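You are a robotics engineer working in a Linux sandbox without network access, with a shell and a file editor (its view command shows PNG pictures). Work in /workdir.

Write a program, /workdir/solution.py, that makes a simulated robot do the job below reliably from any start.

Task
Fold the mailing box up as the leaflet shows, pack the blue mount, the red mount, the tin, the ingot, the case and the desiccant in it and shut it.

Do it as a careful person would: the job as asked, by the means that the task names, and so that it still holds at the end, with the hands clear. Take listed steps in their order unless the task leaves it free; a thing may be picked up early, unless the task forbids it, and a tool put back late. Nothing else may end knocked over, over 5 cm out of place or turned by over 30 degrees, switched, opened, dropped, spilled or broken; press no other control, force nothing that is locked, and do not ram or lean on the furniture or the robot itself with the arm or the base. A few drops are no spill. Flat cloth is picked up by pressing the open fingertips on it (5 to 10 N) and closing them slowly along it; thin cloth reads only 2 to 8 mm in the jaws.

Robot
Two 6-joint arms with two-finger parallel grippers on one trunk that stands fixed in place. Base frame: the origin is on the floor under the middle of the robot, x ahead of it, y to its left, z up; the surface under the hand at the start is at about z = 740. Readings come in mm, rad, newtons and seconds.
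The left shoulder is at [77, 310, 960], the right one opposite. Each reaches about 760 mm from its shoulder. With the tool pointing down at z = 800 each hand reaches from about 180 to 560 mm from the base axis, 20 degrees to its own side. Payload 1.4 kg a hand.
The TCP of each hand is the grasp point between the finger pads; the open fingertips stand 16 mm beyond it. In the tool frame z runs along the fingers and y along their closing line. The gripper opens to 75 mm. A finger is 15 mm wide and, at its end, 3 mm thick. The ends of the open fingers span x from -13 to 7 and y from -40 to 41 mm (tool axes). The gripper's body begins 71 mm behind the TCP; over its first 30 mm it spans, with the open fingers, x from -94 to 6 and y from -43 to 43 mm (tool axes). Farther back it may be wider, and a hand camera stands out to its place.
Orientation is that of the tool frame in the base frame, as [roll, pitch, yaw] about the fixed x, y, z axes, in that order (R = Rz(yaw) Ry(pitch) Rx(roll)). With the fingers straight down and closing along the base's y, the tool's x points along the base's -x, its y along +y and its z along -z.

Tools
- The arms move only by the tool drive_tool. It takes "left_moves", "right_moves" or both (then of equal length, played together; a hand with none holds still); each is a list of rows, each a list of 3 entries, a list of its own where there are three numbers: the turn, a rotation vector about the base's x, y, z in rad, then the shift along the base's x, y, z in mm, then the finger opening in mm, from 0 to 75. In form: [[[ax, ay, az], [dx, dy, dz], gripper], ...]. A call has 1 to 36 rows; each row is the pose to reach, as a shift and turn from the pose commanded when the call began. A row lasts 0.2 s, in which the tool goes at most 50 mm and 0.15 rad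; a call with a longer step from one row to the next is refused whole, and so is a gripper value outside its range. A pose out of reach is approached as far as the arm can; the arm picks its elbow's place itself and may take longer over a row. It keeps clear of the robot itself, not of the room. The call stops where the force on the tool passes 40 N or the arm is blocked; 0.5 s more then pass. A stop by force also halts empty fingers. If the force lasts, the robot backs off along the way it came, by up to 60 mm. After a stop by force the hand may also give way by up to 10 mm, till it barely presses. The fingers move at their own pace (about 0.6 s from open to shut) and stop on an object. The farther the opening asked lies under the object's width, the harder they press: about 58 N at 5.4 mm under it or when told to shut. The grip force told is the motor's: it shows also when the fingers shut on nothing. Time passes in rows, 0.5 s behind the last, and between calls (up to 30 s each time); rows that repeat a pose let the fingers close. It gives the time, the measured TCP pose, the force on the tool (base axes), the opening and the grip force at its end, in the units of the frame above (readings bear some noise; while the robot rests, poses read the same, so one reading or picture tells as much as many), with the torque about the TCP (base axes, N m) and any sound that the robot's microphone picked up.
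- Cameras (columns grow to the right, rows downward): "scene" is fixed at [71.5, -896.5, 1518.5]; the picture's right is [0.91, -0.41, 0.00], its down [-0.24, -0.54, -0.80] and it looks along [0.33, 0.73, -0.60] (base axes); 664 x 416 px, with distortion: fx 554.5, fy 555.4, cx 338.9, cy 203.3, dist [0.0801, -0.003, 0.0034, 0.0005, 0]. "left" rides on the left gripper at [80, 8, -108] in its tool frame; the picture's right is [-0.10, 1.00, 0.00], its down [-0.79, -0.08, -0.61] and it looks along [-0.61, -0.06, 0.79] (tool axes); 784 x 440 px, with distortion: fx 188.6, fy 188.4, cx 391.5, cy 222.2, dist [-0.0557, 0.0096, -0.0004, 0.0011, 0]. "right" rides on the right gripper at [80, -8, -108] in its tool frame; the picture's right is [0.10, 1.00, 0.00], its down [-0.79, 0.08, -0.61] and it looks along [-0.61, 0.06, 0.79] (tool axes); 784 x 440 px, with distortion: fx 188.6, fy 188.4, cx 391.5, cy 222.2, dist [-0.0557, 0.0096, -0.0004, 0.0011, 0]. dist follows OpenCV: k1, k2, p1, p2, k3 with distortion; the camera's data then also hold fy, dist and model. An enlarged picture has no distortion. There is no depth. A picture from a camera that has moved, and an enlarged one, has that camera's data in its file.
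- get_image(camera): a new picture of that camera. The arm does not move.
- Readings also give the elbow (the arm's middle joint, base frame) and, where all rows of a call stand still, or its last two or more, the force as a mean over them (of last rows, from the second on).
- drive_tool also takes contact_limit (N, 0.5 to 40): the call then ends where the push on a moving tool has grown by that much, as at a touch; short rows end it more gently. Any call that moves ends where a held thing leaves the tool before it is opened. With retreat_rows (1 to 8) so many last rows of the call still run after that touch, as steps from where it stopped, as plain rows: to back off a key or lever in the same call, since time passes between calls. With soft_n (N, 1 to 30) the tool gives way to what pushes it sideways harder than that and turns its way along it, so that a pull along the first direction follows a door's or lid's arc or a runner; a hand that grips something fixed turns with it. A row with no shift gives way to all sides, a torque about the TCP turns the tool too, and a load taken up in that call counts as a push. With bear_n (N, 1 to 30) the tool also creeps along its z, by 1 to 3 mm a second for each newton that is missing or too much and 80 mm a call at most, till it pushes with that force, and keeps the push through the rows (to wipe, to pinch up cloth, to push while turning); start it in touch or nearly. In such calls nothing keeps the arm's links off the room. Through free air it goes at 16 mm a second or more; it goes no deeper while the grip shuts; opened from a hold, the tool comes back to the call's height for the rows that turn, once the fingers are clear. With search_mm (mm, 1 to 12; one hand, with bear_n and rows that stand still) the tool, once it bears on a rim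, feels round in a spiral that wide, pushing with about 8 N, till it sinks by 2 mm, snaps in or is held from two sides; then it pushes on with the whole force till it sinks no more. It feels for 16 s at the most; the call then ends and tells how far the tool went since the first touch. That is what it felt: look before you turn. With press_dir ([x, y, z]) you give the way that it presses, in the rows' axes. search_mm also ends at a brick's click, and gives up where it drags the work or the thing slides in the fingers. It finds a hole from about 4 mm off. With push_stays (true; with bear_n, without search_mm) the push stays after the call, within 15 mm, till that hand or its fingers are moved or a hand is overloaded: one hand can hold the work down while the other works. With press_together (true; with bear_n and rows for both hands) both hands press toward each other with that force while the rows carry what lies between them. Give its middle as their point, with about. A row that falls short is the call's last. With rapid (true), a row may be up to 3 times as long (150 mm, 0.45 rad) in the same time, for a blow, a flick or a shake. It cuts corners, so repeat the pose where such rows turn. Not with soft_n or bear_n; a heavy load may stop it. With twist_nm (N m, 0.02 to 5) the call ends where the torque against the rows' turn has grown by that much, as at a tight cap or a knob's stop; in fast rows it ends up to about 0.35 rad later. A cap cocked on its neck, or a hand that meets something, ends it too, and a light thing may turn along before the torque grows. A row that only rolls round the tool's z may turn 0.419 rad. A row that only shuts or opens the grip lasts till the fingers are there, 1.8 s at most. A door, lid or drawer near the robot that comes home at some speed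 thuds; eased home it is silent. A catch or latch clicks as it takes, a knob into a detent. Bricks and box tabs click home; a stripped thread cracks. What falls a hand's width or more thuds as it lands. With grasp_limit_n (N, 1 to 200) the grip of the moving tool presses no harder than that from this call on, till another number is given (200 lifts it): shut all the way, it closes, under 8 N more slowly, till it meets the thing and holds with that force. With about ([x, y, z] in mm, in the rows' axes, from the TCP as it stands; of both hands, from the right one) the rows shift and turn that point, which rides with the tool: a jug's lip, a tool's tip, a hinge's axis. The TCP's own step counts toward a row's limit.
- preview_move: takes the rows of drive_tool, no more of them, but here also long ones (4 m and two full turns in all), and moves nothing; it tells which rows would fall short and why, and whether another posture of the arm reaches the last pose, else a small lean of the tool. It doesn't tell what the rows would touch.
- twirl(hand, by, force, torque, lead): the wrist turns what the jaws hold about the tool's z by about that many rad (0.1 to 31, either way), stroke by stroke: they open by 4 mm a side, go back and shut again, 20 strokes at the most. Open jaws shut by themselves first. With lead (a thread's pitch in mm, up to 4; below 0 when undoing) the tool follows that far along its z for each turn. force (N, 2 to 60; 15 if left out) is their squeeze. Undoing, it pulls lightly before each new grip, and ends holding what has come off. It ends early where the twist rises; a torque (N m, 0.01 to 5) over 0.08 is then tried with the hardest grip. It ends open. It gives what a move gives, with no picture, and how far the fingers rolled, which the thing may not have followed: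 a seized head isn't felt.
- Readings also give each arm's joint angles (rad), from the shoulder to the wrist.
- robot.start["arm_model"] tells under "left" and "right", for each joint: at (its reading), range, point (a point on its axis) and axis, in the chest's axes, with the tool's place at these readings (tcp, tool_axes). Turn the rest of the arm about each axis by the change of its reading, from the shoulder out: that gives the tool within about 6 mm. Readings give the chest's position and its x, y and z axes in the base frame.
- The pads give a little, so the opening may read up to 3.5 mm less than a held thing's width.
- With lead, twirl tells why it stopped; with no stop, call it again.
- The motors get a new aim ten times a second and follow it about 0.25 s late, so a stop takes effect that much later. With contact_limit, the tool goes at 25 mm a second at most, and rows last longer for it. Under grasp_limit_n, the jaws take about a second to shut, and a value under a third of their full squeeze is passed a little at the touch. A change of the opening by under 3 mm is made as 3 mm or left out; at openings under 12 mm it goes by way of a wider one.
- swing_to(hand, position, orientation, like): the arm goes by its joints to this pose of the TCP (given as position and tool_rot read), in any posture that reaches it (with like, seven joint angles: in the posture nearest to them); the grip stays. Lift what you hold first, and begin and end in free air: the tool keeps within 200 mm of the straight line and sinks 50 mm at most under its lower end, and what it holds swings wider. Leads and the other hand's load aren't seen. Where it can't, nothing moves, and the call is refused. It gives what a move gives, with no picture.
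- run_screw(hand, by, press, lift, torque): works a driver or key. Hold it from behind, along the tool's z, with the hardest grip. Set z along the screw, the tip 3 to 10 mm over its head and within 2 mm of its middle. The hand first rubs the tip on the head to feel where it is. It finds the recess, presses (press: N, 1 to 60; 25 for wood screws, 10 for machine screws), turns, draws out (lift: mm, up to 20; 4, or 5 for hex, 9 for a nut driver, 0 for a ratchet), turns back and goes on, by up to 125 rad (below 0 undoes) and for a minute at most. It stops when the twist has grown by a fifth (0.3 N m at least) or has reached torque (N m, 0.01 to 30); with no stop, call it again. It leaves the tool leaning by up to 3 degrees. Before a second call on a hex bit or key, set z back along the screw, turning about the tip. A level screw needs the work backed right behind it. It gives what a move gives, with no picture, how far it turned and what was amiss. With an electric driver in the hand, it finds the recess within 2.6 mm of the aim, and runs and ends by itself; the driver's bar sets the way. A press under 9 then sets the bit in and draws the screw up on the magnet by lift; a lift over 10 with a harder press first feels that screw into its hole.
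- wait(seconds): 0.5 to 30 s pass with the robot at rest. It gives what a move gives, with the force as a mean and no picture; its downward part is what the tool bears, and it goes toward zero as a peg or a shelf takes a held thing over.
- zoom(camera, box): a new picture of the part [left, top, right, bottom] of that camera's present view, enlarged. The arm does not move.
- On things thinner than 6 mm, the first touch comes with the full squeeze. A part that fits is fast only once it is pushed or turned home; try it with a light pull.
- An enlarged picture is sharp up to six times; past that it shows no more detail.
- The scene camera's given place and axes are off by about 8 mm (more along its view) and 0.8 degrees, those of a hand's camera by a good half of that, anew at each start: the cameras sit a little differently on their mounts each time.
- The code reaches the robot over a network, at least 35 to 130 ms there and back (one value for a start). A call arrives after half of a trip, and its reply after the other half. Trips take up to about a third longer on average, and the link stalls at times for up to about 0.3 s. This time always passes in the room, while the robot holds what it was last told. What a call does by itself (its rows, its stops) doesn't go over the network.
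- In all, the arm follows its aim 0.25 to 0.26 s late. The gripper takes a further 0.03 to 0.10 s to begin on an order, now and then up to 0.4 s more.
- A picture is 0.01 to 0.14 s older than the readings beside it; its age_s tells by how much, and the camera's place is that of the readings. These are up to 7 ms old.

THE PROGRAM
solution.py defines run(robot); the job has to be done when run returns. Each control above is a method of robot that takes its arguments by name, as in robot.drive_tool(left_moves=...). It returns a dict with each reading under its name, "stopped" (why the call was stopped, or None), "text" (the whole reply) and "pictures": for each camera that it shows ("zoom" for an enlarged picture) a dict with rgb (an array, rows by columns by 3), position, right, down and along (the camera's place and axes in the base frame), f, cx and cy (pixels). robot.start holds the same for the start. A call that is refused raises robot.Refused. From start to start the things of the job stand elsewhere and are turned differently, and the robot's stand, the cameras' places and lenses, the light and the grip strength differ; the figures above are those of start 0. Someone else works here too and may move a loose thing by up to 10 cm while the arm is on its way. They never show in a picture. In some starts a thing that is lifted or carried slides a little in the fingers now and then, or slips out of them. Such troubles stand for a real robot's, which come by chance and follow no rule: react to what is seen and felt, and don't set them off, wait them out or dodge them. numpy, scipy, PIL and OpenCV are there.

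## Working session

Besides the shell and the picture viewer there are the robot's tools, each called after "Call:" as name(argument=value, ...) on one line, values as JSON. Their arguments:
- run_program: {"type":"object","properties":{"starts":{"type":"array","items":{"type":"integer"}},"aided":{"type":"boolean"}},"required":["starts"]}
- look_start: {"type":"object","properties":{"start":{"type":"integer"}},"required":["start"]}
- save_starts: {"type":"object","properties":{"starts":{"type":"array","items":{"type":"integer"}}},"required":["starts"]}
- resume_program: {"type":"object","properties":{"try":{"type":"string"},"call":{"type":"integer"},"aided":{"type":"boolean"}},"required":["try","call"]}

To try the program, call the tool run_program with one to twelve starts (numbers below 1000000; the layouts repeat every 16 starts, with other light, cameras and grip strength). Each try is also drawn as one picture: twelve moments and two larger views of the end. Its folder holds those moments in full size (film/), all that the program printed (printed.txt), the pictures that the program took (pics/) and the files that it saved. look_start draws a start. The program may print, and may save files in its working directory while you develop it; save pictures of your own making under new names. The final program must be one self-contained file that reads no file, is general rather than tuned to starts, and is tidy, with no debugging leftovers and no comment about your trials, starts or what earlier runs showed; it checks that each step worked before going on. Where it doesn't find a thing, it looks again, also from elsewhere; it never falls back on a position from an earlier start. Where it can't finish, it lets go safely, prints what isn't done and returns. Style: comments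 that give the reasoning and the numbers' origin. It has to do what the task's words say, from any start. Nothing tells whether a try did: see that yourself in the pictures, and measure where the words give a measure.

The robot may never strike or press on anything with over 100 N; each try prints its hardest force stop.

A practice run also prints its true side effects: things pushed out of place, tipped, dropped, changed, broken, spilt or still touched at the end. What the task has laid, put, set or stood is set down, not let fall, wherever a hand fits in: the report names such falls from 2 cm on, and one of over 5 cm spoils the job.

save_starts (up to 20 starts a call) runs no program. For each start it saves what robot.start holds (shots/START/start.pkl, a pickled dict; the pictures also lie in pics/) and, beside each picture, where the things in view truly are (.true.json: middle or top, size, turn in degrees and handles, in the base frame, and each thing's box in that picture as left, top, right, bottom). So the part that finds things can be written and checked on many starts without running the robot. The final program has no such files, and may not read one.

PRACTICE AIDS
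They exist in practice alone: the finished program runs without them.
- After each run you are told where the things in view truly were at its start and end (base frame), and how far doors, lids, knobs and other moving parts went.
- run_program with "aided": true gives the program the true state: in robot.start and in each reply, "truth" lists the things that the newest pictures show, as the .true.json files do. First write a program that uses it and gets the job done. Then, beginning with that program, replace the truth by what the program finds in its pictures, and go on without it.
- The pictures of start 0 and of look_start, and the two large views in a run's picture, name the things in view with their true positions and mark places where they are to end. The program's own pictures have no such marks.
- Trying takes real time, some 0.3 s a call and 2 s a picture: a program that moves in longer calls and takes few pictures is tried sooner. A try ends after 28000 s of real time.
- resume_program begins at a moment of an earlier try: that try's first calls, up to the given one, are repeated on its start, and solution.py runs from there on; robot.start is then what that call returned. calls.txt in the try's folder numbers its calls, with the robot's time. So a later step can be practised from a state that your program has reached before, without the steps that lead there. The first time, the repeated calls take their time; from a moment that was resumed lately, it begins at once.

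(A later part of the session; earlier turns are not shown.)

```bash
cd /workdir && awk '/^230 /,/^233 /' runs/098_start112/full.txt | grep -v "^right_\|^chest\|elbow" | cut -c1-250; echo ======;  awk '/^180 /,/^182 /' runs/098_start118/full.txt | grep -v "^right_\|^chest\|elbow" | cut -c1-250; grep -n "^23[0-3]\b" runs/098_start112/calls.txt | cut -c1-400
```

```text
230 drive_tool [357.5 154.5 712.9] [ 328.4 -303.8  966.1] [ 34.4  38.5 123.8  11.5  92.2 -70.4] t: 351.6
left_position: [430.9, 120.8, 765.8]
left_tool_rot: [2.721, 0.014, 1.3]
left_contact_force: [1.4, 1.1, 16.4]
left_torque: [0.01, 0.31, -0.04]
left_opening: 52.4
left_grip_force: 4.4
left_joint angles: [0.6, 0.585, 0.0, 2.101, 0.051, 1.689, -1.264]
left joints allow a turn about the tool's z of: [0.698, -3.491]
231 wait [357.5 154.5 712.9] [ 328.4 -303.8  966.1] [ 34.4  38.5 123.8  11.5  92.2 -70.4] t: 352.7
left_position: [441.4, 117.9, 771.5]
left_tool_rot: [2.67, 0.01, 1.299]
left_contact_force: [2.4, -1.6, -0.3]
left_mean force: [1.79, -0.38, 15.87]
left_torque: [-0.01, -0.08, -0.04]
left_opening: 42.5
left_grip_force: 2.7
left_joint angles: [0.599, 0.585, 0.0, 2.101, 0.005, 1.707, -1.272]
stops so far: 1, the hardest at 40 N
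stopped (left hand): the force on the tool passed its limit at 40 N (the readings are from after the stop); the commanded pose is now the measured one
232 drive_tool [441.2 118.  770.5] [ 328.4 -303.8  966.1] [ 34.4  33.9 119.6   1.3  98.2 -72.7] t: 354.6
left_position: [512.9, 84.2, 822.1]
left_tool_rot: [2.379, 0.017, 1.279]
left_contact_force: [-4.7, 3.2, -0.1]
left_torque: [-0.09, -0.13, 0.1]
left_opening: 49.3
left_grip_force: 0.1
left_joint angles: [0.593, 0.609, 0.0, 1.99, -0.201, 1.765, -1.339]
left joints allow a turn about the tool's z of: [0.698, -3.491]
stops so far: 1, the hardest at 40 N
234 swing_to [512.9  84.2 822.1] [ 328.4 -303.8  966.1] [ 34.1  34.9 114.  -11.5 101.1 -76.7] t: 355.5
left_position: [512.6, 83.5, 822.6]
left_tool_rot: [2.377, 0.017, 1.279]
left_contact_force: [0.3, 0.0, 0.2]
left_torque: [-0.02, 0.01, 0.01]
left_opening: 49.3
left_grip_force: 0.1
left_joint angles: [0.595, 0.609, 0.0, 1.991, -0.201, 1.766, -1.337]
stops so far: 1, the hardest at 40 N
235 drive_tool [312.8 165.6 882.6] [ 328.4 -303.8  966.1] [ 35.3  10.5 115.6  54.5  88.3 -70. ] t: 358.5
left_position: [313.6, 165.2, 880.8]
left_tool_rot: [-3.123, 0.016, 1.299]
left_contact_force: [4.5, -1.0, -2.4]
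left_torque: [-0.05, -0.11, -0.08]
left_opening: 49.3
left_grip_force: 0.1
left_joint angles: [0.62, 0.19, 0.0, 2.018, 0.946, 1.55, -1.223]
left joints allow a turn about the tool's z of: [0.698, -3.491]
stops so far: 1, the hardest at 40 N
236 wait [312.8 165.6 882.6] [ 328.4 -303.8  966.1] [ 35.3  10.5 115.6  54.5  88.3 -70. ] t: 359.6
left_position: [314.1, 165.0, 880.5]
left_tool_rot: [-3.124, 0.016, 1.299]
left_contact_force: [1.6, -0.4, -1.1]
left_mean force: [1.52, -0.1, -0.87]
left_torque: [0.0, -0.08, -0.03]
left_opening: 49.3
left_grip_force: 0.1
left_joint angles: [0.62, 0.192, 0.0, 2.018, 0.942, 1.55, -1.223]
stops so far: 1, the hardest at 40 N
237 get_image [312.8 165.6 882.6] [ 328.4 -303.8  966.1] [ 35.3  10.5 115.6  54.5  88.3 -70. ] 
238 drive_tool [467.  124.  880.1] [ 328.4 -303.8  966.1] [ 29.1  31.2  88.5  47.8  90.6 -76.3] t: 361.3
left_position: [463.9, 124.4, 880.9]
left_tool_rot: [2.932, 0.045, 1.299]
left_contact_force: [-5.3, 2.6, 0.9]
left_torque: [-0.04, 0.19, 0.08]
left_opening: 49.3
left_grip_force: 0.0
left_joint angles: [0.51, 0.536, 0.0, 1.553, 0.838, 1.576, -1.33]
left joints allow a turn about the tool's z of: [0.698, -3.491]
stops so far: 1, the hardest at 40 N
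239 wait [467.  124.  880.1] [ 328.4 -303.8  966.1] [ 29.1  31.2  88.5  47.8  90.6 -76.3] t: 362.3
left_position: [463.7, 124.1, 881.0]
left_tool_rot: [2.932, 0.047, 1.298]
left_contact_force: [-2.6, 1.1, 0.3]
left_mean force: [-2.27, 1.05, -0.21]
left_torque: [-0.01, 0.06, 0.02]
left_opening: 49.3
left_grip_force: 0.1
left_joint angles: [0.51, 0.536, 0.0, 1.553, 0.838, 1.576, -1.33]
stops so far: 1, the hardest at 40 N
240 get_image [467.  124.  880.1] [ 328.4 -303.8  966.1] [ 29.1  31.2  88.5  47.8  90.6 -76.3] 
241 drive_tool [341.5 309.6 882.1] [ 328.4 -303.8  966.1] [  1.3  15.4 109.9  55.5  89.3 -24. ] t: 367.1
left_position: [342.6, 309.7, 881.8]
left_tool_rot: [-3.129, -0.003, 2.692]
left_contact_force: [8.7, -1.5, 0.3]
left_torque: [0.1, 0.11, -0.05]
left_opening: 49.3
left_grip_force: 0.0
left_joint angles: [0.024, 0.269, 0.0, 1.92, 0.962, 1.56, -0.426]
left joints allow a turn about the tool's z of: [1.571, -2.618]
stops so far: 1, the hardest at 40 N
242 wait [341.5 309.6 882.1] [ 328.4 -303.8  966.1] [  1.3  15.4 109.9  55.5  89.3 -24. ] t: 368.2
left_position: [341.2, 309.8, 881.6]
left_tool_rot: [-3.129, -0.007, 2.692]
left_contact_force: [1.5, -1.3, 0.1]
left_mean force: [0.64, -0.21, -0.65]
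left_torque: [0.0, -0.01, -0.04]
left_opening: 49.3
left_grip_force: 0.1
left_joint angles: [0.024, 0.267, 0.0, 1.922, 0.963, 1.562, -0.426]
stops so far: 1, the hardest at 40 N
243 get_image [341.5 309.6 882.1] [ 328.4 -303.8  966.1] [  1.3  15.4 109.9  55.5  89.3 -24. ] 
244 drive_tool [507.4 351.1 879.8] [ 328.4 -303.8  966.1] [  -3.3   28.8   92.4   47.3   84.3 -108.1] t: 371.9
left_position: [504.9, 350.0, 880.4]
left_tool_rot: [2.925, 0.028, 1.299]
left_contact_force: [-6.2, -0.7, -2.5]
left_torque: [0.04, -0.1, 0.08]
left_opening: 49.3
left_grip_force: 0.1
left_joint angles: [-0.054, 0.496, 0.0, 1.621, 0.827, 1.477, -1.885]
left joints allow a turn about the tool's z of: [0.0, -4.014]
stops so far: 1, the hardest at 40 N
245 wait [507.4 351.1 879.8] [ 328.4 -303.8  966.1] [  -3.3   28.8   92.4   47.3   84.3 -108.1] t: 373.0
left_position: [505.0, 350.0, 880.5]
left_tool_rot: [2.925, 0.026, 1.298]
left_contact_force: [-2.1, -1.8, 0.9]
left_mean force: [-2.91, -0.73, -0.4]
left_torque: [0.05, 0.0, -0.01]
left_opening: 49.3
left_grip_force: 0.1
left_joint angles: [-0.054, 0.496, 0.0, 1.621, 0.827, 1.477, -1.883]
stops so far: 1, the hardest at 40 N
246 get_image [507.4 351.1 879.8] [ 328.4 -303.8  966.1] [  -3.3   28.8   92.4   47.3   84.3 -108.1] 
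247 drive_tool [461.   96.6 807. ] [ 328.4 -303.8  966.1] [ 30.9  59.1  56.1  73.1  86.2 -76.3] t: 375.7
left_position: [462.4, 95.9, 808.8]
left_tool_rot: [-2.992, 0.039, 1.27]
left_contact_force: [9.1, -5.2, 0.3]
left_torque: [0.07, 0.07, -0.14]
left_opening: 75.0
left_grip_force: 0.0
left_joint angles: [0.538, 1.026, 0.0, 0.979, 1.272, 1.497, -1.34]
left joints allow a turn about the tool's z of: [0.698, -3.491]
stops so far: 1, the hardest at 40 N
248 drive_tool [460.8  96.5 797.6] [ 328.4 -303.8  966.1] [ 30.9  59.7  57.1  71.5  86.2 -76.3] t: 376.5
left_position: [461.5, 97.3, 801.1]
left_tool_rot: [-2.986, 0.037, 1.273]
left_contact_force: [-3.8, 2.4, 1.6]
left_torque: [-0.04, 0.06, -0.05]
left_opening: 75.0
left_grip_force: 0.1
left_joint angles: [0.536, 1.035, 0.0, 0.995, 1.257, 1.499, -1.34]
left joints allow a turn about the tool's z of: [0.698, -3.491]
stops so far: 1, the hardest at 40 N
249 drive_tool [434.5 103.3 749.7] [ 328.4 -303.8  966.1] [ 31.5  60.7  67.1  63.4  85.1 -75.6] t: 379.3
left_position: [456.7, 96.0, 759.7]
left_tool_rot: [-3.023, 0.033, 1.272]
left_contact_force: [7.1, -2.2, 2.6]
left_torque: [-0.02, -0.08, -0.04]
left_opening: 75.0
left_grip_force: 0.0
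left_joint angles: [0.548, 1.038, 0.0, 1.155, 1.056, 1.51, -1.328]
left joints allow a turn about the tool's z of: [0.698, -3.491]
stops so far: 1, the hardest at 40 N
250 drive_tool [385.2 118.  697.9] [ 328.4 -303.8  966.1] [ 32.5  61.8  80.   54.1  82.8 -73.5] t: 381.9
left_position: [451.0, 96.9, 753.2]
left_tool_rot: [-3.093, 0.03, 1.274]
left_contact_force: [9.6, -3.0, 19.3]
left_torque: [0.17, 0.68, 0.0]
left_opening: 74.4
left_grip_force: 0.1
left_joint angles: [0.56, 0.962, 0.0, 1.33, 0.89, 1.529, -1.307]
left joints allow a turn about the tool's z of: [0.698, -3.491]
stops so far: 1, the hardest at 40 N
251 drive_tool [385.2 118.  697.9] [ 328.4 -303.8  966.1] [ 32.5  61.8  80.   54.1  82.8 -73.5] t: 387.6
left_position: [448.6, 97.1, 753.6]
left_tool_rot: [-3.082, 0.031, 1.277]
left_contact_force: [1.4, 0.1, 21.1]
left_mean force: [3.87, -1.11, 19.69]
left_torque: [0.08, 0.34, -0.06]
left_opening: 66.0
left_grip_force: 8.1
left_joint angles: [0.56, 0.962, 0.0, 1.328, 0.901, 1.525, -1.306]
left joints allow a turn about the tool's z of: [0.698, -3.491]
stops so far: 1, the hardest at 40 N
252 drive_tool [364.2 135.7 708.9] [ 328.4 -303.8  966.1] [ 36.3  41.3 119.2  13.7  92.3 -70.1] t: 389.6
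left_position: [435.7, 101.9, 764.5]
left_tool_rot: [2.735, 0.01, 1.276]
left_contact_force: [1.8, -0.2, 15.2]
left_torque: [0.22, 0.38, 0.16]
left_opening: 49.9
left_grip_force: 2.3
left_joint angles: [0.632, 0.628, 0.0, 2.019, 0.105, 1.693, -1.255]
left joints allow a turn about the tool's z of: [0.698, -3.491]
stops so far: 1, the hardest at 40 N
253 wait [364.2 135.7 708.9] [ 328.4 -303.8  966.1] [ 36.3  41.3 119.2  13.7  92.3 -70.1] t: 393.1
left_position: [435.9, 99.8, 762.8]
left_tool_rot: [2.73, 0.014, 1.272]
left_contact_force: [2.6, -1.7, 15.9]
left_mean force: [2.47, -1.14, 15.71]
left_torque: [0.08, 0.27, 0.0]
left_opening: 38.8
left_grip_force: 11.8
left_joint angles: [0.634, 0.634, 0.0, 2.023, 0.091, 1.691, -1.255]
stops so far: 1, the hardest at 40 N
254 drive_tool [434.9 101.1 769.9] [ 328.4 -303.8  966.1] [ 36.9  34.4 118.8   1.7  98.5 -71.9] t: 394.5
left_position: [439.3, 99.8, 770.2]
left_tool_rot: [2.667, 0.005, 1.273]
left_contact_force: [-0.3, 0.8, -1.7]
left_torque: [-0.05, -0.02, -0.02]
left_opening: 45.0
left_grip_force: 0.1
left_joint angles: [0.641, 0.609, 0.0, 2.068, 0.014, 1.721, -1.262]
left joints allow a turn about the tool's z of: [0.698, -3.491]
stops so far: 1, the hardest at 40 N
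255 drive_tool [440.1 100.9 822.7] [ 328.4 -303.8  966.1] [ 34.4  33.7  98.9  34.9  93.  -72.8] t: 395.9
left_position: [439.7, 101.6, 819.1]
left_tool_rot: [2.925, 0.007, 1.274]
left_contact_force: [3.7, -3.7, -3.0]
left_torque: [-0.03, -0.16, 0.05]
left_opening: 74.7
left_grip_force: 0.0
left_joint angles: [0.602, 0.599, 0.0, 1.724, 0.609, 1.63, -1.271]
left joints allow a turn about the tool's z of: [0.698, -3.491]
stops so far: 1, the hardest at 40 N
256 drive_tool [312.8 159.9 882.6] [ 328.4 -303.8  966.1] [ 36.3  10.9 115.1  54.5  88.3 -70.7] t: 397.4
left_position: [317.0, 160.5, 880.4]
left_tool_rot: [-3.128, 0.02, 1.279]
left_contact_force: [3.3, -2.9, -3.7]
left_torque: [0.01, -0.16, 0.08]
left_opening: 74.7
left_grip_force: 0.1
left_joint angles: [0.627, 0.204, 0.0, 2.002, 0.942, 1.548, -1.236]
left joints allow a turn about the tool's z of: [0.698, -3.491]
stops so far: 1, the hardest at 40 N
257 wait [312.8 159.9 882.6] [ 328.4 -303.8  966.1] [ 36.3  10.9 115.1  54.5  88.3 -70.7] t: 398.4
left_position: [316.5, 159.5, 880.5]
left_tool_rot: [-3.128, 0.021, 1.276]
left_contact_force: [1.2, -1.0, -0.7]
left_mean force: [1.37, -0.86, -0.44]
left_torque: [-0.01, -0.06, 0.02]
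left_opening: 74.7
left_grip_force: 0.1
left_joint angles: [0.63, 0.204, 0.0, 2.002, 0.942, 1.546, -1.236]
stops so far: 1, the hardest at 40 N
258 get_image [312.8 159.9 882.6] [ 328.4 -303.8  966.1] [ 36.3  10.9 115.1  54.5  88.3 -70.7] 
259 drive_tool [479.4 113.1 879.9] [ 328.4 -303.8  966.1] [ 29.6  34.6  83.3  49.6  90.7 -77.4] t: 400.3
left_position: [477.1, 113.6, 881.4]
left_tool_rot: [2.93, 0.042, 1.274]
left_contact_force: [4.9, -4.4, -0.1]
left_torque: [0.09, 0.09, 0.1]
left_opening: 74.7
left_grip_force: 0.1
left_joint angles: [0.517, 0.597, 0.0, 1.457, 0.873, 1.578, -1.347]
left joints allow a turn about the tool's z of: [0.698, -3.491]
stops so far: 1, the hardest at 40 N
260 wait [479.4 113.1 879.9] [ 328.4 -303.8  966.1] [ 29.6  34.6  83.3  49.6  90.7 -77.4] t: 401.4
left_position: [477.3, 113.5, 881.2]
left_tool_rot: [2.931, 0.04, 1.274]
left_contact_force: [-0.8, -0.6, 0.6]
left_mean force: [-0.39, -0.31, 0.81]
left_torque: [-0.01, 0.07, 0.06]
left_opening: 74.7
left_grip_force: 0.0
left_joint angles: [0.517, 0.597, 0.0, 1.457, 0.873, 1.58, -1.347]
stops so far: 1, the hardest at 40 N
261 get_image [479.4 113.1 879.9] [ 328.4 -303.8  966.1] [ 29.6  34.6  83.3  49.6  90.7 -77.4] 
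262 drive_tool [448.7 117.7 812. ] [ 328.4 -303.8  966.1] [ 30.3  44.4  81.6  54.5  88.5 -78.8] t: 402.9
left_position: [448.8, 122.1, 813.0]
left_tool_rot: [-3.136, 0.023, 1.245]
left_contact_force: [2.0, -1.6, 1.4]
left_torque: [0.16, 0.04, 0.1]
left_opening: 55.8
left_grip_force: 0.2
left_joint angles: [0.522, 0.759, 0.0, 1.447, 0.937, 1.548, -1.377]
left joints allow a turn about the tool's z of: [0.524, -3.491]
stops so far: 1, the hardest at 40 N
263 drive_tool [448.6 117.7 801. ] [ 328.4 -303.8  966.1] [ 30.3  45.4  82.5  52.6  88.5 -78.8] t: 403.6
left_position: [448.4, 120.4, 804.3]
left_tool_rot: [-3.136, 0.021, 1.241]
left_contact_force: [-2.2, 1.2, 1.5]
left_torque: [0.05, 0.04, -0.02]
left_opening: 55.8
left_grip_force: 0.0
left_joint angles: [0.525, 0.775, 0.0, 1.456, 0.911, 1.55, -1.375]
left joints allow a turn about the tool's z of: [0.524, -3.491]
stops so far: 1, the hardest at 40 N
264 drive_tool [444.3 118.1 751.8] [ 328.4 -303.8  966.1] [ 30.4  50.6  85.4  45.3  88.  -78.7] t: 405.0
left_position: [446.1, 118.7, 757.8]
left_tool_rot: [-3.124, 0.022, 1.239]
left_contact_force: [1.8, -1.4, 3.6]
left_torque: [0.06, 0.17, 0.0]
left_opening: 55.8
left_grip_force: 0.6
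left_joint angles: [0.531, 0.867, 0.0, 1.496, 0.792, 1.545, -1.372]
left joints allow a turn about the tool's z of: [0.524, -3.491]
stops so far: 1, the hardest at 40 N
265 drive_tool [436.9 120.8 775.9] [ 328.4 -303.8  966.1] [ 30.7  45.7  88.4  46.4  88.5 -78.4] t: 407.4
left_position: [435.4, 124.5, 774.6]
left_tool_rot: [-3.114, 0.018, 1.237]
left_contact_force: [3.7, -1.7, -0.5]
left_mean force: [5.4, -3.26, -1.14]
left_torque: [0.12, 0.13, 0.01]
left_opening: 3.4
left_grip_force: 7.1
left_joint angles: [0.532, 0.801, 0.0, 1.543, 0.82, 1.548, -1.372]
left joints allow a turn about the tool's z of: [0.524, -3.491]
stops so far: 1, the hardest at 40 N
266 drive_tool [468.4 204.  773.9] [ 328.4 -303.8  966.1] [ 18.5  47.1  86.4  47.2  88.8 -74.1] t: 409.4
left_position: [465.9, 203.6, 776.7]
left_tool_rot: [-3.117, 0.016, 1.526]
left_contact_force: [1.1, -2.0, 0.6]
left_torque: [0.07, 0.08, 0.05]
left_opening: 3.4
left_grip_force: 7.0
left_joint angles: [0.326, 0.815, 0.0, 1.506, 0.838, 1.548, -1.29]
left joints allow a turn about the tool's z of: [0.698, -3.491]
stops so far: 1, the hardest at 40 N
267 drive_tool [432.3 204.1 748. ] [ 328.4 -303.8  966.1] [ 30.5  47.7 146.9 -66.7 113.9 -74.6] t: 413.9
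left_position: [439.7, 201.8, 760.6]
left_tool_rot: [2.128, -0.017, 1.538]
left_contact_force: [-0.8, -0.4, 7.1]
left_torque: [-0.25, 0.93, 0.06]
left_opening: 3.1
left_grip_force: 57.6
left_joint angles: [0.531, 0.805, 0.0, 2.56, -1.175, 1.997, -1.306]
left joints allow a turn about the tool's z of: [0.698, -3.491]
stops so far: 1, the hardest at 40 N
268 wait [432.3 204.1 748. ] [ 328.4 -303.8  966.1] [ 30.5  47.7 146.9 -66.7 113.9 -74.6] t: 420.5
left_position: [439.3, 201.8, 760.2]
left_tool_rot: [2.13, -0.019, 1.538]
left_contact_force: [-0.7, -0.9, 5.9]
left_mean force: [-0.03, -0.13, 6.35]
left_torque: [-0.05, 0.25, 0.05]
left_opening: 2.2
left_grip_force: 57.7
left_joint angles: [0.531, 0.806, 0.0, 2.56, -1.173, 1.997, -1.306]
< truncated lines 327-12877 >
..._force: [-2.3, 0.4, -0.6]
left_torque: [0.02, 0.01, 0.05]
left_opening: 74.9
left_grip_force: 0.1
left_joint angles: [0.084, 0.482, 0.0, 1.489, 0.955, 1.524, -1.487]
right joints allow a turn about the tool's z of: [1.745, -2.269]
stops so far: 2
924 drive_tool [504.2 300.  915.8] [409.  -55.5 767.6] [  4.5  28.1  84.8  54.6  86.9 -85.7] t: 1553.0
left_position: [501.7, 299.1, 917.0]
left_tool_rot: [2.928, 0.065, 1.558]
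left_contact_force: [-2.1, -0.1, 0.4]
left_torque: [0.04, 0.03, 0.05]
left_opening: 74.9
left_grip_force: 0.0
left_joint angles: [0.084, 0.482, 0.0, 1.487, 0.955, 1.524, -1.487]
right joints allow a turn about the tool's z of: [1.745, -2.443]
stops so far: 2
925 drive_tool [376.6 331.2 910.8] [409.  -55.5 767.6] [-21.2  19.2 103.2  57.5  52.7 -26.1] t: 1558.0
left_position: [377.1, 331.6, 910.3]
left_tool_rot: [-2.548, 0.275, 3.129]
left_contact_force: [4.7, 2.0, 0.2]
left_torque: [0.01, 0.01, -0.04]
left_opening: 74.9
left_grip_force: 0.0
left_joint angles: [-0.368, 0.335, 0.0, 1.799, 1.005, 0.923, -0.464]
left joints allow a turn about the tool's z of: [1.571, -2.618]
stops so far: 2
926 drive_tool [376.4 331.2 898.1] [409.  -55.5 767.6] [-21.2  20.1 105.   54.8  52.7 -26.2] t: 1558.8
left_position: [376.2, 332.0, 899.7]
left_tool_rot: [-2.55, 0.278, 3.131]
left_contact_force: [-5.7, -3.5, 0.3]
left_torque: [0.02, 0.08, 0.03]
left_opening: 74.9
left_grip_force: 0.0
left_joint angles: [-0.37, 0.344, 0.0, 1.831, 0.962, 0.923, -0.463]
left joints allow a turn about the tool's z of: [1.571, -2.618]
stops so far: 2
927 drive_tool [396.3 104.4 954.8] [409.  -55.5 767.6] [22.6 14.6 95.8 47.9 77.7 22. ] t: 1562.6
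left_position: [395.1, 107.8, 953.8]
left_tool_rot: [-2.807, 0.276, 3.135]
left_contact_force: [-4.2, 3.4, -2.4]
left_torque: [-0.1, -0.09, -0.11]
left_opening: 74.9
left_grip_force: 0.0
left_joint angles: [0.389, 0.246, 0.0, 1.684, 0.831, 1.36, 0.375]
left joints allow a turn about the tool's z of: [2.443, -1.571]
stops so far: 2
928 drive_tool [396.7   2.8 905.2] [409.  -55.5 767.6] [36.6 28.8 86.8 42.9 85.6 34.9] t: 1564.5
left_position: [396.6, 6.9, 909.8]
left_tool_rot: [-2.871, 0.262, 3.136]
left_contact_force: [-0.5, 1.4, 1.3]
left_torque: [0.04, 0.07, -0.08]
left_opening: 74.9
left_grip_force: 0.1
left_joint angles: [0.635, 0.494, 0.0, 1.508, 0.773, 1.503, 0.606]
left joints allow a turn about the tool's z of: [2.793, -1.396]
stops so far: 2
929 drive_tool [398.   55.9 840.8] [409.  -55.5 767.6] [ 23.8  26.  113.2  12.8  65.   25.3] t: 1567.5
left_position: [400.6, 49.9, 849.8]
left_tool_rot: [-2.529, 0.284, 3.14]
left_contact_force: [5.8, -4.8, 0.3]
left_torque: [0.08, -0.01, 0.14]
left_opening: 0.0
left_grip_force: 38.4
left_joint angles: [0.421, 0.44, 0.0, 1.967, 0.22, 1.124, 0.449]
left joints allow a turn about the tool's z of: [2.618, -1.571]
stops so far: 2
930 drive_tool [398.   55.9 840.8] [ 409.8 -123.5  882.7] [ 23.8  26.  113.2  12.8  65.   25.3] t: 1569.5
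left_position: [400.6, 49.9, 849.4]
left_tool_rot: [-2.531, 0.283, -3.142]
left_contact_force: [-1.0, -0.7, 3.6]
left_torque: [-0.04, 0.0, 0.03]
left_opening: 0.0
left_grip_force: 38.4
left_joint angles: [0.422, 0.442, 0.0, 1.967, 0.22, 1.126, 0.45]
right joints allow a turn about the tool's z of: [1.92, -2.269]
stops so far: 2
931 drive_tool [398.   55.9 840.8] [405.5 -11.3 888.5] [ 23.8  26.  113.2  12.8  65.   25.3] t: 1572.1
left_position: [400.6, 50.1, 849.3]
left_tool_rot: [-2.531, 0.283, -3.142]
left_contact_force: [0.2, -0.2, 2.7]
left_torque: [-0.03, 0.11, 0.03]
left_opening: 0.0
left_grip_force: 38.7
left_joint angles: [0.421, 0.442, 0.0, 1.967, 0.22, 1.126, 0.45]
right joints allow a turn about the tool's z of: [1.571, -2.618]
stops so far: 2
932 drive_tool [398.   55.9 840.8] [403.  -10.2 882.1] [ 23.8  26.  113.2  12.8  65.   25.3] t: 1573.1
left_position: [400.3, 50.1, 849.2]
left_tool_rot: [-2.531, 0.283, -3.142]
left_contact_force: [0.6, -0.1, 2.5]
left_torque: [-0.02, 0.06, 0.02]
left_opening: 0.0
left_grip_force: 38.2
left_joint angles: [0.421, 0.442, 0.0, 1.967, 0.22, 1.126, 0.45]
right joints allow a turn about the tool's z of: [1.571, -2.618]
stops so far: 2
933 drive_tool [398.   55.9 840.8] [403.  -12.8 864.3] [ 23.8  26.  113.2  12.8  65.   25.3] t: 1574.5
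left_position: [400.3, 50.2, 849.1]
left_tool_rot: [-2.531, 0.283, -3.142]
left_contact_force: [-0.4, -0.5, 2.1]
left_torque: [-0.11, 0.08, 0.01]
left_opening: 0.0
left_grip_force: 38.9
left_joint angles: [0.421, 0.442, 0.0, 1.967, 0.22, 1.126, 0.45]
right joints allow a turn about the tool's z of: [1.571, -2.618]
stops so far: 2
934 drive_tool [397.9 146.1 759.8] [403.  -12.8 864.3] [ 17.8  36.7 110.5  20.9  79.5  17.6] t: 1577.5
left_position: [395.5, 145.8, 761.1]
left_tool_rot: [-2.901, 0.14, 3.135]
left_contact_force: [-2.1, 1.5, -1.3]
left_torque: [-0.07, -0.01, -0.12]
left_opening: 0.0
left_grip_force: 38.9
left_joint angles: [0.311, 0.634, 0.0, 1.934, 0.368, 1.382, 0.305]
left joints allow a turn about the tool's z of: [2.443, -1.745]
stops so far: 2
935 drive_tool [400.7 147.2 757.6] [403.  -12.8 864.3] [ 17.6  37.2 110.2  20.5  79.8  17.8] t: 1578.3
left_position: [398.4, 147.7, 758.9]
left_tool_rot: [-2.906, 0.145, 3.142]
left_contact_force: [2.9, -2.0, -0.7]
left_torque: [-0.03, 0.14, 0.06]
left_opening: 0.0
left_grip_force: 38.8
left_joint angles: [0.305, 0.642, 0.0, 1.929, 0.363, 1.389, 0.307]
left joints allow a turn about the tool's z of: [2.443, -1.745]
stops so far: 2
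936 drive_tool [375.  163.2 730. ] [403.  -12.8 864.3] [ 17.8  40.5 112.3  20.8  82.6  17. ] t: 1580.4
left_position: [396.7, 148.2, 755.1]
left_tool_rot: [-2.917, 0.143, 3.135]
left_contact_force: [5.1, -0.2, 11.0]
left_torque: [0.07, 0.14, -0.02]
left_opening: 0.0
left_grip_force: 38.1
left_joint angles: [0.311, 0.649, 0.0, 1.934, 0.354, 1.4, 0.307]
left joints allow a turn about the tool's z of: [2.443, -1.745]
stops so far: 2
937 drive_tool [375.  163.2 730. ] [406.3  29.2 851.6] [ 17.8  40.5 112.3  20.8  82.6  17. ] t: 1583.4
left_position: [396.6, 148.4, 755.0]
left_tool_rot: [-2.916, 0.145, 3.136]
left_contact_force: [1.5, 0.3, 12.5]
left_torque: [-0.06, 0.11, 0.01]
left_opening: 0.0
left_grip_force: 37.9
left_joint angles: [0.311, 0.648, 0.0, 1.937, 0.351, 1.4, 0.305]
right joints allow a turn about the tool's z of: [1.571, -2.618]
stops so far: 2
938 drive_tool [375.  163.2 730. ] [407.2  33.1 838.7] [ 17.8  40.5 112.3  20.8  82.6  17. ] t: 1584.5
left_position: [396.6, 148.4, 755.0]
left_tool_rot: [-2.916, 0.145, 3.136]
left_contact_force: [2.5, 0.0, 11.4]
left_torque: [-0.07, 0.11, 0.06]
left_opening: 0.0
left_grip_force: 38.4
left_joint angles: [0.311, 0.648, 0.0, 1.937, 0.351, 1.4, 0.305]
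right joints allow a turn about the tool's z of: [1.396, -2.618]
stops so far: 2
939 drive_tool [375.  163.2 730. ] [408.3  35.2 833.9] [ 17.8  40.5 112.3  20.8  82.6  17. ] t: 1585.3
left_position: [396.6, 148.5, 755.0]
left_tool_rot: [-2.916, 0.145, 3.136]
left_contact_force: [2.0, 0.4, 12.3]
left_torque: [-0.1, 0.05, 0.0]
left_opening: 0.0
left_grip_force: 38.0
left_joint angles: [0.311, 0.648, 0.0, 1.937, 0.351, 1.4, 0.305]
right joints allow a turn about the tool's z of: [1.396, -2.618]
stops so far: 2
940 drive_tool [375.  163.2 730. ] [409.9  35.3 827.2] [ 17.8  40.5 112.3  20.8  82.6  17. ] t: 1586.3
left_position: [396.6, 148.4, 755.0]
left_tool_rot: [-2.916, 0.145, 3.136]
left_contact_force: [1.3, 0.2, 11.9]
left_torque: [-0.13, 0.11, 0.03]
left_opening: 0.0
left_grip_force: 38.4
left_joint angles: [0.311, 0.648, 0.0, 1.937, 0.351, 1.4, 0.305]
right joints allow a turn about the tool's z of: [1.396, -2.618]
stops so far: 2
941 drive_tool [375.  163.2 730. ] [412.1  33.  818.1] [ 17.8  40.5 112.3  20.8  82.6  17. ] t: 1587.3
left_position: [396.6, 148.4, 755.0]
left_tool_rot: [-2.916, 0.145, 3.136]
left_contact_force: [1.6, -0.3, 13.0]
left_torque: [-0.03, 0.08, 0.03]
left_opening: 0.0
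left_grip_force: 38.6
left_joint angles: [0.311, 0.648, 0.0, 1.937, 0.351, 1.4, 0.305]
right joints allow a turn about the tool's z of: [1.571, -2.618]
stops so far: 2
942 drive_tool [375.  163.2 730. ] [404.6 -16.  807.4] [ 17.8  40.5 112.3  20.8  82.6  17. ] t: 1590.1
left_position: [396.6, 148.3, 755.0]
left_tool_rot: [-2.916, 0.145, 3.136]
left_contact_force: [1.4, 0.6, 12.2]
left_torque: [-0.1, 0.1, -0.02]
left_opening: 0.0
left_grip_force: 38.9
left_joint angles: [0.311, 0.648, 0.0, 1.937, 0.351, 1.398, 0.305]
right joints allow a turn about the tool's z of: [1.396, -2.618]
stops so far: 2
943 drive_tool [375.  163.2 730. ] [404.6 -46.  803.6] [ 17.8  40.5 112.3  20.8  82.6  17. ] t: 1592.7
left_position: [396.6, 148.3, 755.0]
left_tool_rot: [-2.916, 0.145, 3.136]
left_contact_force: [1.2, 0.1, 13.3]
left_mean force: [1.49, 0.22, 12.22]
left_torque: [0.01, 0.11, 0.01]
left_opening: 0.0
left_grip_force: 38.4
left_joint angles: [0.311, 0.648, 0.0, 1.937, 0.351, 1.398, 0.305]
right joints allow a turn about the tool's z of: [1.396, -2.618]
stops so far: 2
944 wait [375.  163.2 730. ] [404.6 -46.  803.6] [ 17.8  40.5 112.3  20.8  82.6  17. ] t: 1599.2
left_position: [396.6, 148.3, 755.0]
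left_tool_rot: [-2.915, 0.145, 3.136]
left_contact_force: [1.1, 0.3, 12.4]
left_mean force: [1.42, 0.13, 12.23]
left_torque: [-0.01, 0.11, 0.04]
left_opening: 0.0
left_grip_force: 39.1
left_joint angles: [0.311, 0.648, 0.0, 1.937, 0.351, 1.398, 0.305]
stops so far: 2
945 drive_tool [375.  163.2 730. ] [408.1 -37.1 841.4] [ 17.8  40.5 112.3  20.8  82.6  17. ] t: 1601.5
left_position: [396.6, 148.4, 755.0]
left_tool_rot: [-2.915, 0.145, 3.136]
left_contact_force: [1.2, -0.7, 12.3]
left_torque: [-0.04, 0.09, 0.02]
left_opening: 0.0
left_grip_force: 38.8
left_joint angles: [0.311, 0.648, 0.0, 1.937, 0.349, 1.398, 0.305]
right joints allow a turn about the tool's z of: [1.396, -2.618]
stops so far: 2
946 drive_tool [397.6 166.1 774.8] [408.1 -37.1 841.4] [ 14.8  33.6 111.4  23.6  78.9  14.7] t: 1603.0
left_position: [398.0, 165.5, 772.7]
left_tool_rot: [-2.912, 0.147, 3.138]
left_contact_force: [1.0, -0.1, -1.6]
left_torque: [0.02, -0.09, 0.02]
left_opening: 0.0
left_grip_force: 38.5
left_joint angles: [0.264, 0.592, 0.0, 1.946, 0.403, 1.388, 0.264]
left joints allow a turn about the tool's z of: [2.443, -1.745]
stops so far: 2
947 drive_tool [397.6 166.1 774.8] [ 331.3 -301.6  966.8] [ 14.8  33.6 111.4  23.6  78.9  14.7] t: 1605.8
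left_position: [397.5, 165.4, 772.6]
left_tool_rot: [-2.913, 0.147, 3.138]
left_contact_force: [1.0, -0.7, 0.0]
left_torque: [0.04, -0.04, 0.04]
left_opening: 0.0
left_grip_force: 38.6
left_joint angles: [0.265, 0.59, 0.0, 1.946, 0.403, 1.388, 0.262]
right joints allow a turn about the tool's z of: [2.269, -2.094]
stops so far: 2
948 drive_tool [398.3 165.9 833.3] [ 331.3 -301.6  966.8] [ 14.8  26.3 107.   35.2  78.9  14.7] t: 1606.8
left_position: [395.9, 165.7, 829.5]
left_tool_rot: [-2.913, 0.143, 3.137]
left_contact_force: [-1.3, 0.0, -3.0]
left_torque: [0.05, -0.13, 0.0]
left_opening: 0.0
left_grip_force: 38.9
left_joint angles: [0.265, 0.461, 0.0, 1.881, 0.604, 1.388, 0.262]
left joints allow a turn about the tool's z of: [2.443, -1.745]
stops so far: 2
949 drive_tool [334.6  65.1 881.6] [ 331.3 -301.6  966.8] [ 45.5  29.3  90.2  60.7  89.9 -44.8] t: 1611.8
left_position: [334.7, 65.0, 882.4]
left_tool_rot: [-3.138, 0.009, 1.572]
left_contact_force: [6.2, -2.8, -1.1]
left_torque: [0.01, 0.04, -0.06]
left_opening: 0.0
left_grip_force: 38.2
left_joint angles: [0.789, 0.504, 0.0, 1.578, 1.054, 1.562, -0.78]
left joints allow a turn about the tool's z of: [1.222, -2.967]
stops so far: 2
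950 wait [334.6  65.1 881.6] [ 331.3 -301.6  966.8] [ 45.5  29.3  90.2  60.7  89.9 -44.8] t: 1612.9
left_position: [334.6, 65.2, 882.3]
left_tool_rot: [-3.137, 0.009, 1.572]
left_contact_force: [-0.9, 0.5, -0.2]
left_mean force: [-0.9, 1.49, -0.19]
left_torque: [-0.03, -0.04, 0.02]
left_opening: 0.0
left_grip_force: 38.2
left_joint angles: [0.789, 0.506, 0.0, 1.578, 1.054, 1.562, -0.78]
stops so far: 2
951 get_image [334.6  65.1 881.6] [ 331.3 -301.6  966.8] [ 45.5  29.3  90.2  60.7  89.9 -44.8] 
952 drive_tool [504.1  70.3 882.1] [ 331.3 -301.6  966.8] [ 32.6  47.9  59.8  59.4  92.9 -58. ] t: 1614.8
left_position: [500.8, 68.8, 883.7]
left_tool_rot: [2.925, 0.082, 1.553]
left_contact_force: [-11.3, 9.0, -1.6]
left_torque: [-0.14, 0.05, -0.03]
left_opening: 0.0
left_grip_force: 39.2
left_joint angles: [0.572, 0.822, 0.0, 1.061, 1.031, 1.616, -1.012]
left joints allow a turn about the tool's z of: [1.047, -3.142]
stops so far: 2
953 wait [504.1  70.3 882.1] [ 331.3 -301.6  966.8] [ 32.6  47.9  59.8  59.4  92.9 -58. ] t: 1615.9
left_position: [501.8, 70.4, 883.9]
left_tool_rot: [2.925, 0.082, 1.557]
left_contact_force: [-4.3, 1.5, -0.6]
left_mean force: [-3.52, 2.1, -0.44]
left_torque: [-0.06, 0.05, 0.01]
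left_opening: 0.0
left_grip_force: 38.4
left_joint angles: [0.569, 0.822, 0.0, 1.061, 1.031, 1.614, -1.012]
stops so far: 2
954 get_image [504.1  70.3 882.1] [ 331.3 -301.6  966.8] [ 32.6  47.9  59.8  59.4  92.9 -58. ] 
955 drive_tool [359.2 216.7 881.1] [ 331.3 -301.6  966.8] [ 15.   21.8 101.5  57.1  90.2   4.7] t: 1618.7
left_position: [358.9, 216.3, 880.8]
left_tool_rot: [3.135, -0.007, 2.957]
left_contact_force: [6.5, -3.1, 0.6]
left_torque: [0.14, 0.03, -0.1]
left_opening: 0.0
left_grip_force: 39.0
left_joint angles: [0.265, 0.38, 0.0, 1.77, 0.998, 1.576, 0.08]
left joints allow a turn about the tool's z of: [2.269, -2.094]
stops so far: 2
956 wait [359.2 216.7 881.1] [ 331.3 -301.6  966.8] [ 15.   21.8 101.5  57.1  90.2   4.7] t: 1619.8
left_position: [357.9, 216.7, 880.3]
left_tool_rot: [3.133, -0.011, 2.955]
left_contact_force: [2.5, -1.0, -0.7]
left_mean force: [3.39, -1.35, 0.37]
left_torque: [0.07, 0.01, 0.0]
left_opening: 0.0
left_grip_force: 38.7
left_joint angles: [0.265, 0.382, 0.0, 1.772, 0.998, 1.578, 0.08]
stops so far: 2
957 get_image [359.2 216.7 881.1] [ 331.3 -301.6  966.8] [ 15.   21.8 101.5  57.1  90.2   4.7] 
958 drive_tool [504.  301.3 881.4] [ 331.3 -301.6  966.8] [  4.3  29.8  90.2  47.5  86.8 -85.6] t: 1623.8
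left_position: [501.9, 300.1, 882.3]
left_tool_rot: [2.927, 0.068, 1.557]
left_contact_force: [-11.0, 1.0, -1.8]
left_torque: [0.01, -0.09, 0.12]
left_opening: 0.0
left_grip_force: 38.5
left_joint angles: [0.079, 0.511, 0.0, 1.583, 0.829, 1.518, -1.492]
left joints allow a turn about the tool's z of: [0.524, -3.665]
stops so far: 2
959 wait [504.  301.3 881.4] [ 331.3 -301.6  966.8] [  4.3  29.8  90.2  47.5  86.8 -85.6] t: 1624.9
left_position: [502.2, 300.8, 882.8]
left_tool_rot: [2.925, 0.068, 1.557]
left_contact_force: [-2.7, -0.8, 0.0]
left_mean force: [-3.5, -0.47, -0.17]
left_torque: [0.0, -0.04, 0.04]
left_opening: 0.0
left_grip_force: 38.5
left_joint angles: [0.077, 0.511, 0.0, 1.581, 0.829, 1.518, -1.494]
stops so far: 2
960 get_image [504.  301.3 881.4] [ 331.3 -301.6  966.8] [  4.3  29.8  90.2  47.5  86.8 -85.6] 
230:230 351.6 s drive_tool
231:231 352.7 s wait
232:232 354.6 s drive_tool
233:233 354.7 s zoom
```

```bash
cd /workdir && grep -n "draw_near\|SPY\|SURVEY\|RAISE" runs/098_start151/log.txt | sed 's/  */ /g; s/array//g' | awk -F'[][]' '$2+0>600' | cut -c1-260 | head -48
```

```text
448:[626 1106s] SPY True [('blue', ([8., 2.]))]
471:[651 1145s] SPY True [('red ', ([10., 0.]))]
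494:[676 1192s] SPY True [('tin', ([8., 2.]))]
515:[698 1233s] spy:1179<draw_near r tip [ 300.3 -278.3 164.7] lag [-0.8 -5.1 2.5] o 75.0 g 0.0 F [-9.9, -0.1, 1.5] m 35 
516:[699 1234s] spy:1179<draw_near r tip [ 302.8 -276.5 100.2] lag [ 1.7 -3.3 6.3] o 75.0 g 0.1 F [1.7, -1.0, 4.0] m 35 
517:[701 1236s] SPY True [('ingo', ([7., 2.]), -2)]
518:[702 1237s] draw_near:1227<transfer r tip [ 295.6 -250.5 43.8] lag [ 1.8 -2.1 4.8] o 0.0 g 41.2 F [-3.0, -1.3, 3.9] m 33 
519:[703 1242s] draw_near:1228<transfer r tip [ 230.8 -256. 14. ] lag [-3.5 0.4 -5. ] o 0.0 g 41.8 F [-0.9, 0.5, -3.7] m 34 
520:[704 1244s] draw_near:1229<transfer r tip [ 232.5 -255.5 85. ] lag [-1.9 0.9 -4. ] o 0.0 g 41.8 F [0.9, -0.6, -2.8] m 34 
529:[723 1267s] SURVEY ('blue', ([ 9.4, -2.9])) ('red ', ([ 8.7, -1. ])) ('tin', ([8.4, 0. ])) ('ingo', ([11., 1.]), 2) ('case', ([7., 1.]), -3) ('desi', ([8., 2.]))
531:[725 1277s] spy:1179<draw_near r tip [ 298.7 -271.8 168.8] lag [0.7 2.4 6.6] o 75.0 g 0.1 F [5.9, 1.6, -0.8] m 35 
532:[726 1278s] spy:1179<draw_near r tip [ 298.9 -272.6 99.1] lag [0.8 1.6 5.1] o 75.0 g 0.2 F [-1.4, 0.9, 1.6] m 35 
533:[728 1279s] SPY True [('ingo', ([8., 0.]), -2)]
534:[729 1280s] draw_near:1227<transfer r tip [ 292.4 -250.9 43.3] lag [ 0.7 -0.6 4.3] o 0.0 g 39.3 F [-2.1, -1.7, 3.5] m 34 
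535:[730 1286s] draw_near:1228<transfer r tip [ 228.1 -257.3 12.3] lag [-4.2 1. -6.7] o 0.0 g 39.4 F [-0.7, 0.1, -0.7] m 34 
536:[731 1287s] draw_near:1229<transfer r tip [ 233.2 -257.7 87.7] lag [ 1. 0.6 -1.3] o 0.0 g 39.8 F [3.4, 0.4, -3.3] m 34 
545:[750 1310s] SURVEY ('blue', ([ 9.4, -2.9])) ('red ', ([ 8.7, -1. ])) ('tin', ([8.4, 0. ])) ('ingo', ([11., 2.]), -1) ('case', ([7., 0.]), 1) ('desi', ([8., 2.]))
547:[752 1321s] spy:1179<draw_near r tip [ 296.4 -272.2 167.2] lag [0.3 1.9 5.1] o 75.0 g 0.1 F [4.9, 1.4, 1.5] m 35 
548:[753 1322s] spy:1179<draw_near r tip [ 297.6 -272.2 99.4] lag [1.5 1.9 5.4] o 75.0 g 0.1 F [3.1, 0.1, 0.1] m 35 
549:[755 1323s] SPY True [('ingo', ([9., 0.]), -1)]
550:[756 1324s] draw_near:1227<transfer r tip [ 292.5 -252.6 44.4] lag [ 1.8 -1.3 5.4] o 0.0 g 35.8 F [1.9, -0.3, 2.0] m 34 
551:[757 1330s] draw_near:1228<transfer r tip [ 227. -257.4 13. ] lag [-4.2 1.9 -6. ] o 0.0 g 35.6 F [6.3, 0.7, -7.1] m 34 
552:[758 1331s] draw_near:1229<transfer r tip [ 230.3 -258.1 86.6] lag [-0.9 1.2 -2.3] o 0.0 g 34.8 F [2.7, 1.1, -2.8] m 34 
561:[777 1354s] SURVEY ('blue', ([ 9.4, -2.9])) ('red ', ([ 8.7, -1. ])) ('tin', ([8.4, 0. ])) ('ingo', ([11., 1.]), 0) ('case', ([8., 1.]), 1) ('desi', ([8., 2.]))
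563:[779 1364s] spy:1179<draw_near r tip [ 288.4 -272.8 167.3] lag [0.3 2.1 5.1] o 74.5 g 0.0 F [0.2, -0.3, 1.1] m 35 
564:[780 1366s] spy:1179<draw_near r tip [ 288.7 -273.2 99.1] lag [0.6 1.7 5.1] o 74.5 g 0.1 F [-9.5, -0.6, 2.9] m 35 
565:[782 1367s] SPY True [('ingo', ([8., 2.]), 0)]
566:[783 1368s] draw_near:1227<transfer r tip [ 282.1 -251.4 43.4] lag [ 0.4 -2.4 4.4] o 0.0 g 41.9 F [-6.6, -0.4, 4.5] m 33 
567:[784 1373s] draw_near:1228<transfer r tip [ 218.5 -256.2 13.4] lag [-3.8 0.9 -5.6] o 0.0 g 41.5 F [3.2, 0.9, 0.7] m 34 
568:[785 1375s] draw_near:1229<transfer r tip [ 222.3 -256.3 87.3] lag [-0. 0.8 -1.6] o 0.0 g 42.0 F [1.7, 0.4, -1.7] m 34 
577:[804 1398s] SURVEY ('blue', ([ 9.4, -2.9])) ('red ', ([ 8.7, -1. ])) ('tin', ([8.4, 0. ])) ('ingo', ([11., 1.]), -1) ('case', ([5., 1.]), 1) ('desi', ([8., 2.]))
579:[806 1408s] spy:1179<draw_near r tip [ 281.7 -272.3 166.2] lag [0.6 2.5 4. ] o 74.8 g 0.1 F [-6.2, -0.8, 2.8] m 35 
580:[807 1410s] spy:1179<draw_near r tip [ 282.3 -273.6 98.1] lag [1.2 1.2 4.1] o 74.8 g 0.0 F [-8.4, -0.2, 2.5] m 35 
581:[809 1411s] SPY True [('ingo', ([9., 0.]), -1)]
582:[810 1412s] draw_near:1227<transfer r tip [ 277.3 -253.6 42.9] lag [ 1.6 -2.7 3.9] o 0.0 g 37.9 F [0.4, -0.1, 2.1] m 34 
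583:[811 1417s] draw_near:1228<transfer r tip [ 212.6 -256.1 13.1] lag [-3.7 3. -5.9] o 0.0 g 38.0 F [0.4, -1.2, -0.8] m 34 
584:[812 1419s] draw_near:1229<transfer r tip [ 216.2 -257.9 87.4] lag [-0.1 1.1 -1.6] o 0.0 g 38.4 F [9.1, 0.5, -5.9] m 34 
593:[831 1442s] SURVEY ('blue', ([ 9.4, -2.9])) ('red ', ([ 8.7, -1. ])) ('tin', ([8.4, 0. ])) ('ingo', ([10., 0.]), 2) ('case', ([5., 1.]), 1) ('desi', ([8., 2.]))
597:[836 1452s] SPY True [('ingo', ([9., 1.]), -2)]
613:[852 1475s] SPY True [('ingo', ([8., 0.]), -2)]
636:[877 1514s] SPY True [('case', ([8., 0.]), 1)]
642:[882 1523s] RAISE row 8 (right hand): the held thing left the tool; the commanded pose is now the measured one swing:363 convey:1207 transfer:1256 g:59
654:[905 1554s] SURVEY ('blue', ([ 9.4, -2.9])) ('red ', ([ 8.7, -1. ])) ('tin', ([8.4, 0. ])) ('ingo', ([ 6.4, -2.1]), 3) ('case', ([9., 1.]), 0) ('desi', ([8., 2.]))
658:[910 1560s] SPY True [('case', ([8., 1.]), 0)]
681:[936 1600s] SPY True [('desi', ([8., 3.]))]
```

```bash
cd /workdir && cat src/d_things.py | sed -n 1,136p
```

```text
# ---------------------------------------------------------------- the things on the table

def ramp(value, zero, one):
    return np.clip((value - zero) / (one - zero), 0, 1)


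def likeness(view, rgb, colour):
    """How much pixels look like a colour, from 0 to 1.

    Colours are taken relative to the wood, which frees them of the light's. Glare and labels
    only draw a colour toward grey, so its hue round the grey point is what tells it.
    """
    red, green, blue = np.moveaxis(np.log((rgb + 6) / (view.wood + 6)), -1, 0)
    a, b = red - green, blue - green
    hue, strength = np.degrees(np.arctan2(b - 0.23, a + 0.23)), np.hypot(a + 0.23, b - 0.23)
    if colour == 'wood':
        return ramp(np.hypot(a, b), 0.19, 0.12)
    if colour == 'silver':
        return ramp(strength, 0.19, 0.11) * ramp(green, -0.2, 0.1)
    if colour == 'copper':  # nearly the wood's hue, but redder; its sides are dark
        return ramp(a, 0.05, 0.12) * ramp(np.abs(hue + 37), 20, 15) * ramp(red, -0.45, -0.2)
    middle, width, least = {'blue': (115, 45, 0.15), 'green': (222, 32, 0.15), 'yellow': (283, 18, 0.45),
                            'red': (354, 15, 0.2)}[colour]
    return ramp(np.abs(wrap(hue - middle)), width, 0.7 * width) * ramp(strength, least, least + 0.12)


CELL = 3.0  # of the table's map, which covers what the hands can reach
MAP_X, MAP_Y = np.arange(100, 820, CELL), np.arange(-600, 620, CELL)


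def chart(views, colour, height):
    """A map of a colour at a height over the table, and where any view shows it."""
    points = grid(MAP_X, MAP_Y, TABLE + height)
    total = weights = 1e-9
    for view in views:
        rgb, seen = view.plan(points)
        steep = unit(view.pose[:3, 3] - points)[..., 2]
        weight = seen * ramp(steep, 0.35, 0.9)  # flat views mix tops and sides
        total, weights = total + weight * likeness(view, rgb, colour), weights + weight
    return np.where(weights > 0.05, total / weights, 0), weights > 0.05


def disc(radius):
    return cv2.getStructuringElement(cv2.MORPH_ELLIPSE, (2 * int(radius / CELL) + 1,) * 2)


class Item:
    """One of the things to pack. Its pose lies on its underside, x along its length."""

    def __init__(self, name, colour, size, slot):
        self.name, self.colour, self.slot = name, colour, slot
        self.length, self.width, self.height = size
        self.round = self.length == self.width
        self.pose = None
        self.packed = False

    def outline(self):
        """Points round the top and their outward directions."""
        if self.round:
            out = np.array([[cos(a), sin(a)] for a in range(0, 360, 10)])
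            return out * self.length / 2, out
        half, spots = np.array([self.length, self.width]) / 2, np.linspace(-0.85, 0.85, 9)
        out = np.repeat([[1, 0], [0, 1], [-1, 0], [0, -1]], 9, axis=0)
        return (out + out[:, ::-1] * np.tile(spots, 4)[:, None]) * half, out

    def rim(self, pose):
        """Points of the room round its foot, were it at this pose."""
        return apply(pose, np.c_[self.outline()[0], np.zeros(36)])

    def distance(self, points):
        """How far points of the room are from the item."""
        local = apply(inv(self.pose), points)
        if self.round:
            side = np.hypot(local[..., 0], local[..., 1]) - self.length / 2
        else:
            side = np.maximum(np.abs(local[..., 0]) - self.length / 2, np.abs(local[..., 1]) - self.width / 2)
        return np.maximum(side, local[..., 2] - self.height)

    def spots(self, views, allowed):
        """The three likeliest places on the map: patches of its colour with none of it round them."""
        image, seen = chart(views, self.colour, self.height)
        radius = (self.length + self.width) / 4

        def share(size):
            return [cv2.filter2D(layer.astype(np.float32), -1, disc(size)) for layer in (image, seen)]

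        (inside, inside_seen), near, far = share(radius), share(radius + 7), share(radius + 19)
        score = (inside / np.maximum(inside_seen, 0.6 * disc(radius).sum())
                 - (far[0] - near[0]) / (far[1] - near[1] + 10)) * allowed
        for _ in range(3):
            i, j = np.unravel_index(score.argmax(), score.shape)
            if score[i, j] < 0.15:
                return
            yield MAP_X[i], MAP_Y[j]
            score[max(i - 12, 0):i + 13, max(j - 12, 0):j + 13] = 0

    def match(self, views, x, y, floor=0.0):
        """The pose near x, y at which the outline of the top lies best on edges, and how well."""
        span, tries = np.arange(-50.0, 51), np.array(list(itertools.product(range(-12, 13), repeat=2)))
        yaws = [0] if self.round else np.arange(0, 180, 4)
        points, out = self.outline()
        score, count = np.zeros((2, len(yaws), len(tries)))
        for view in views:
            rgb, seen = view.plan(grid(x + span, y + span, TABLE + floor + self.height))
            if seen[25:-25, 25:-25].mean() < 0.6:
                continue
            colour, own = np.sqrt(rgb / view.wood), likeness(view, rgb, self.colour)
            for k, yaw in enumerate(yaws):
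                inner, outer = (tuple(np.moveaxis(np.rint((points + d * out) @ turn(Z, yaw)[:2, :2].T)
                                                  .astype(int) + tries[:, None] + 50, -1, 0)) for d in (-2.5, 2.5))
                contrast = np.tanh(np.linalg.norm(colour[inner] - colour[outer], axis=-1) / 0.2)
                valid = seen[inner] & seen[outer]
                score[k] += (valid * contrast * (0.5 + 0.5 * own[inner])).sum(1)
                count[k] += valid.sum(1)
        score /= np.maximum(count, max(0.8 * count.max(), 30))
        k, j = np.unravel_index(score.argmax(), score.shape)
        return shift(0, 0, floor) @ on_table(*(tries[j] + [x, y]), yaws[k]), score[k, j]

    def find(self, views, allowed):
        """Takes the pose from the views, if they show the item."""
        for x, y in self.spots(views, allowed):
            pose, quality = self.match(views, x, y)
            if quality > 0.5:
                self.pose = pose
                return True
        return False


def make_items():
    """In the order of packing: colour, size, and the slot's u, v and turn in the box."""
    return [Item('blue mount', 'blue', (40, 40, 18), (52, 44, 0)),
            Item('red mount', 'red', (40, 40, 18), (0, 44, 0)),
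            Item('tin', 'silver', (48, 48, 20), (-52, 42, 0)),
            Item('ingot', 'copper', (50, 28, 17), (52, -26, 90)),
            Item('case', 'green', (56, 36, 19), (3, -24, 90)),
            Item('desiccant', 'yellow', (38, 38, 22), (-50, -28, 0))]
```

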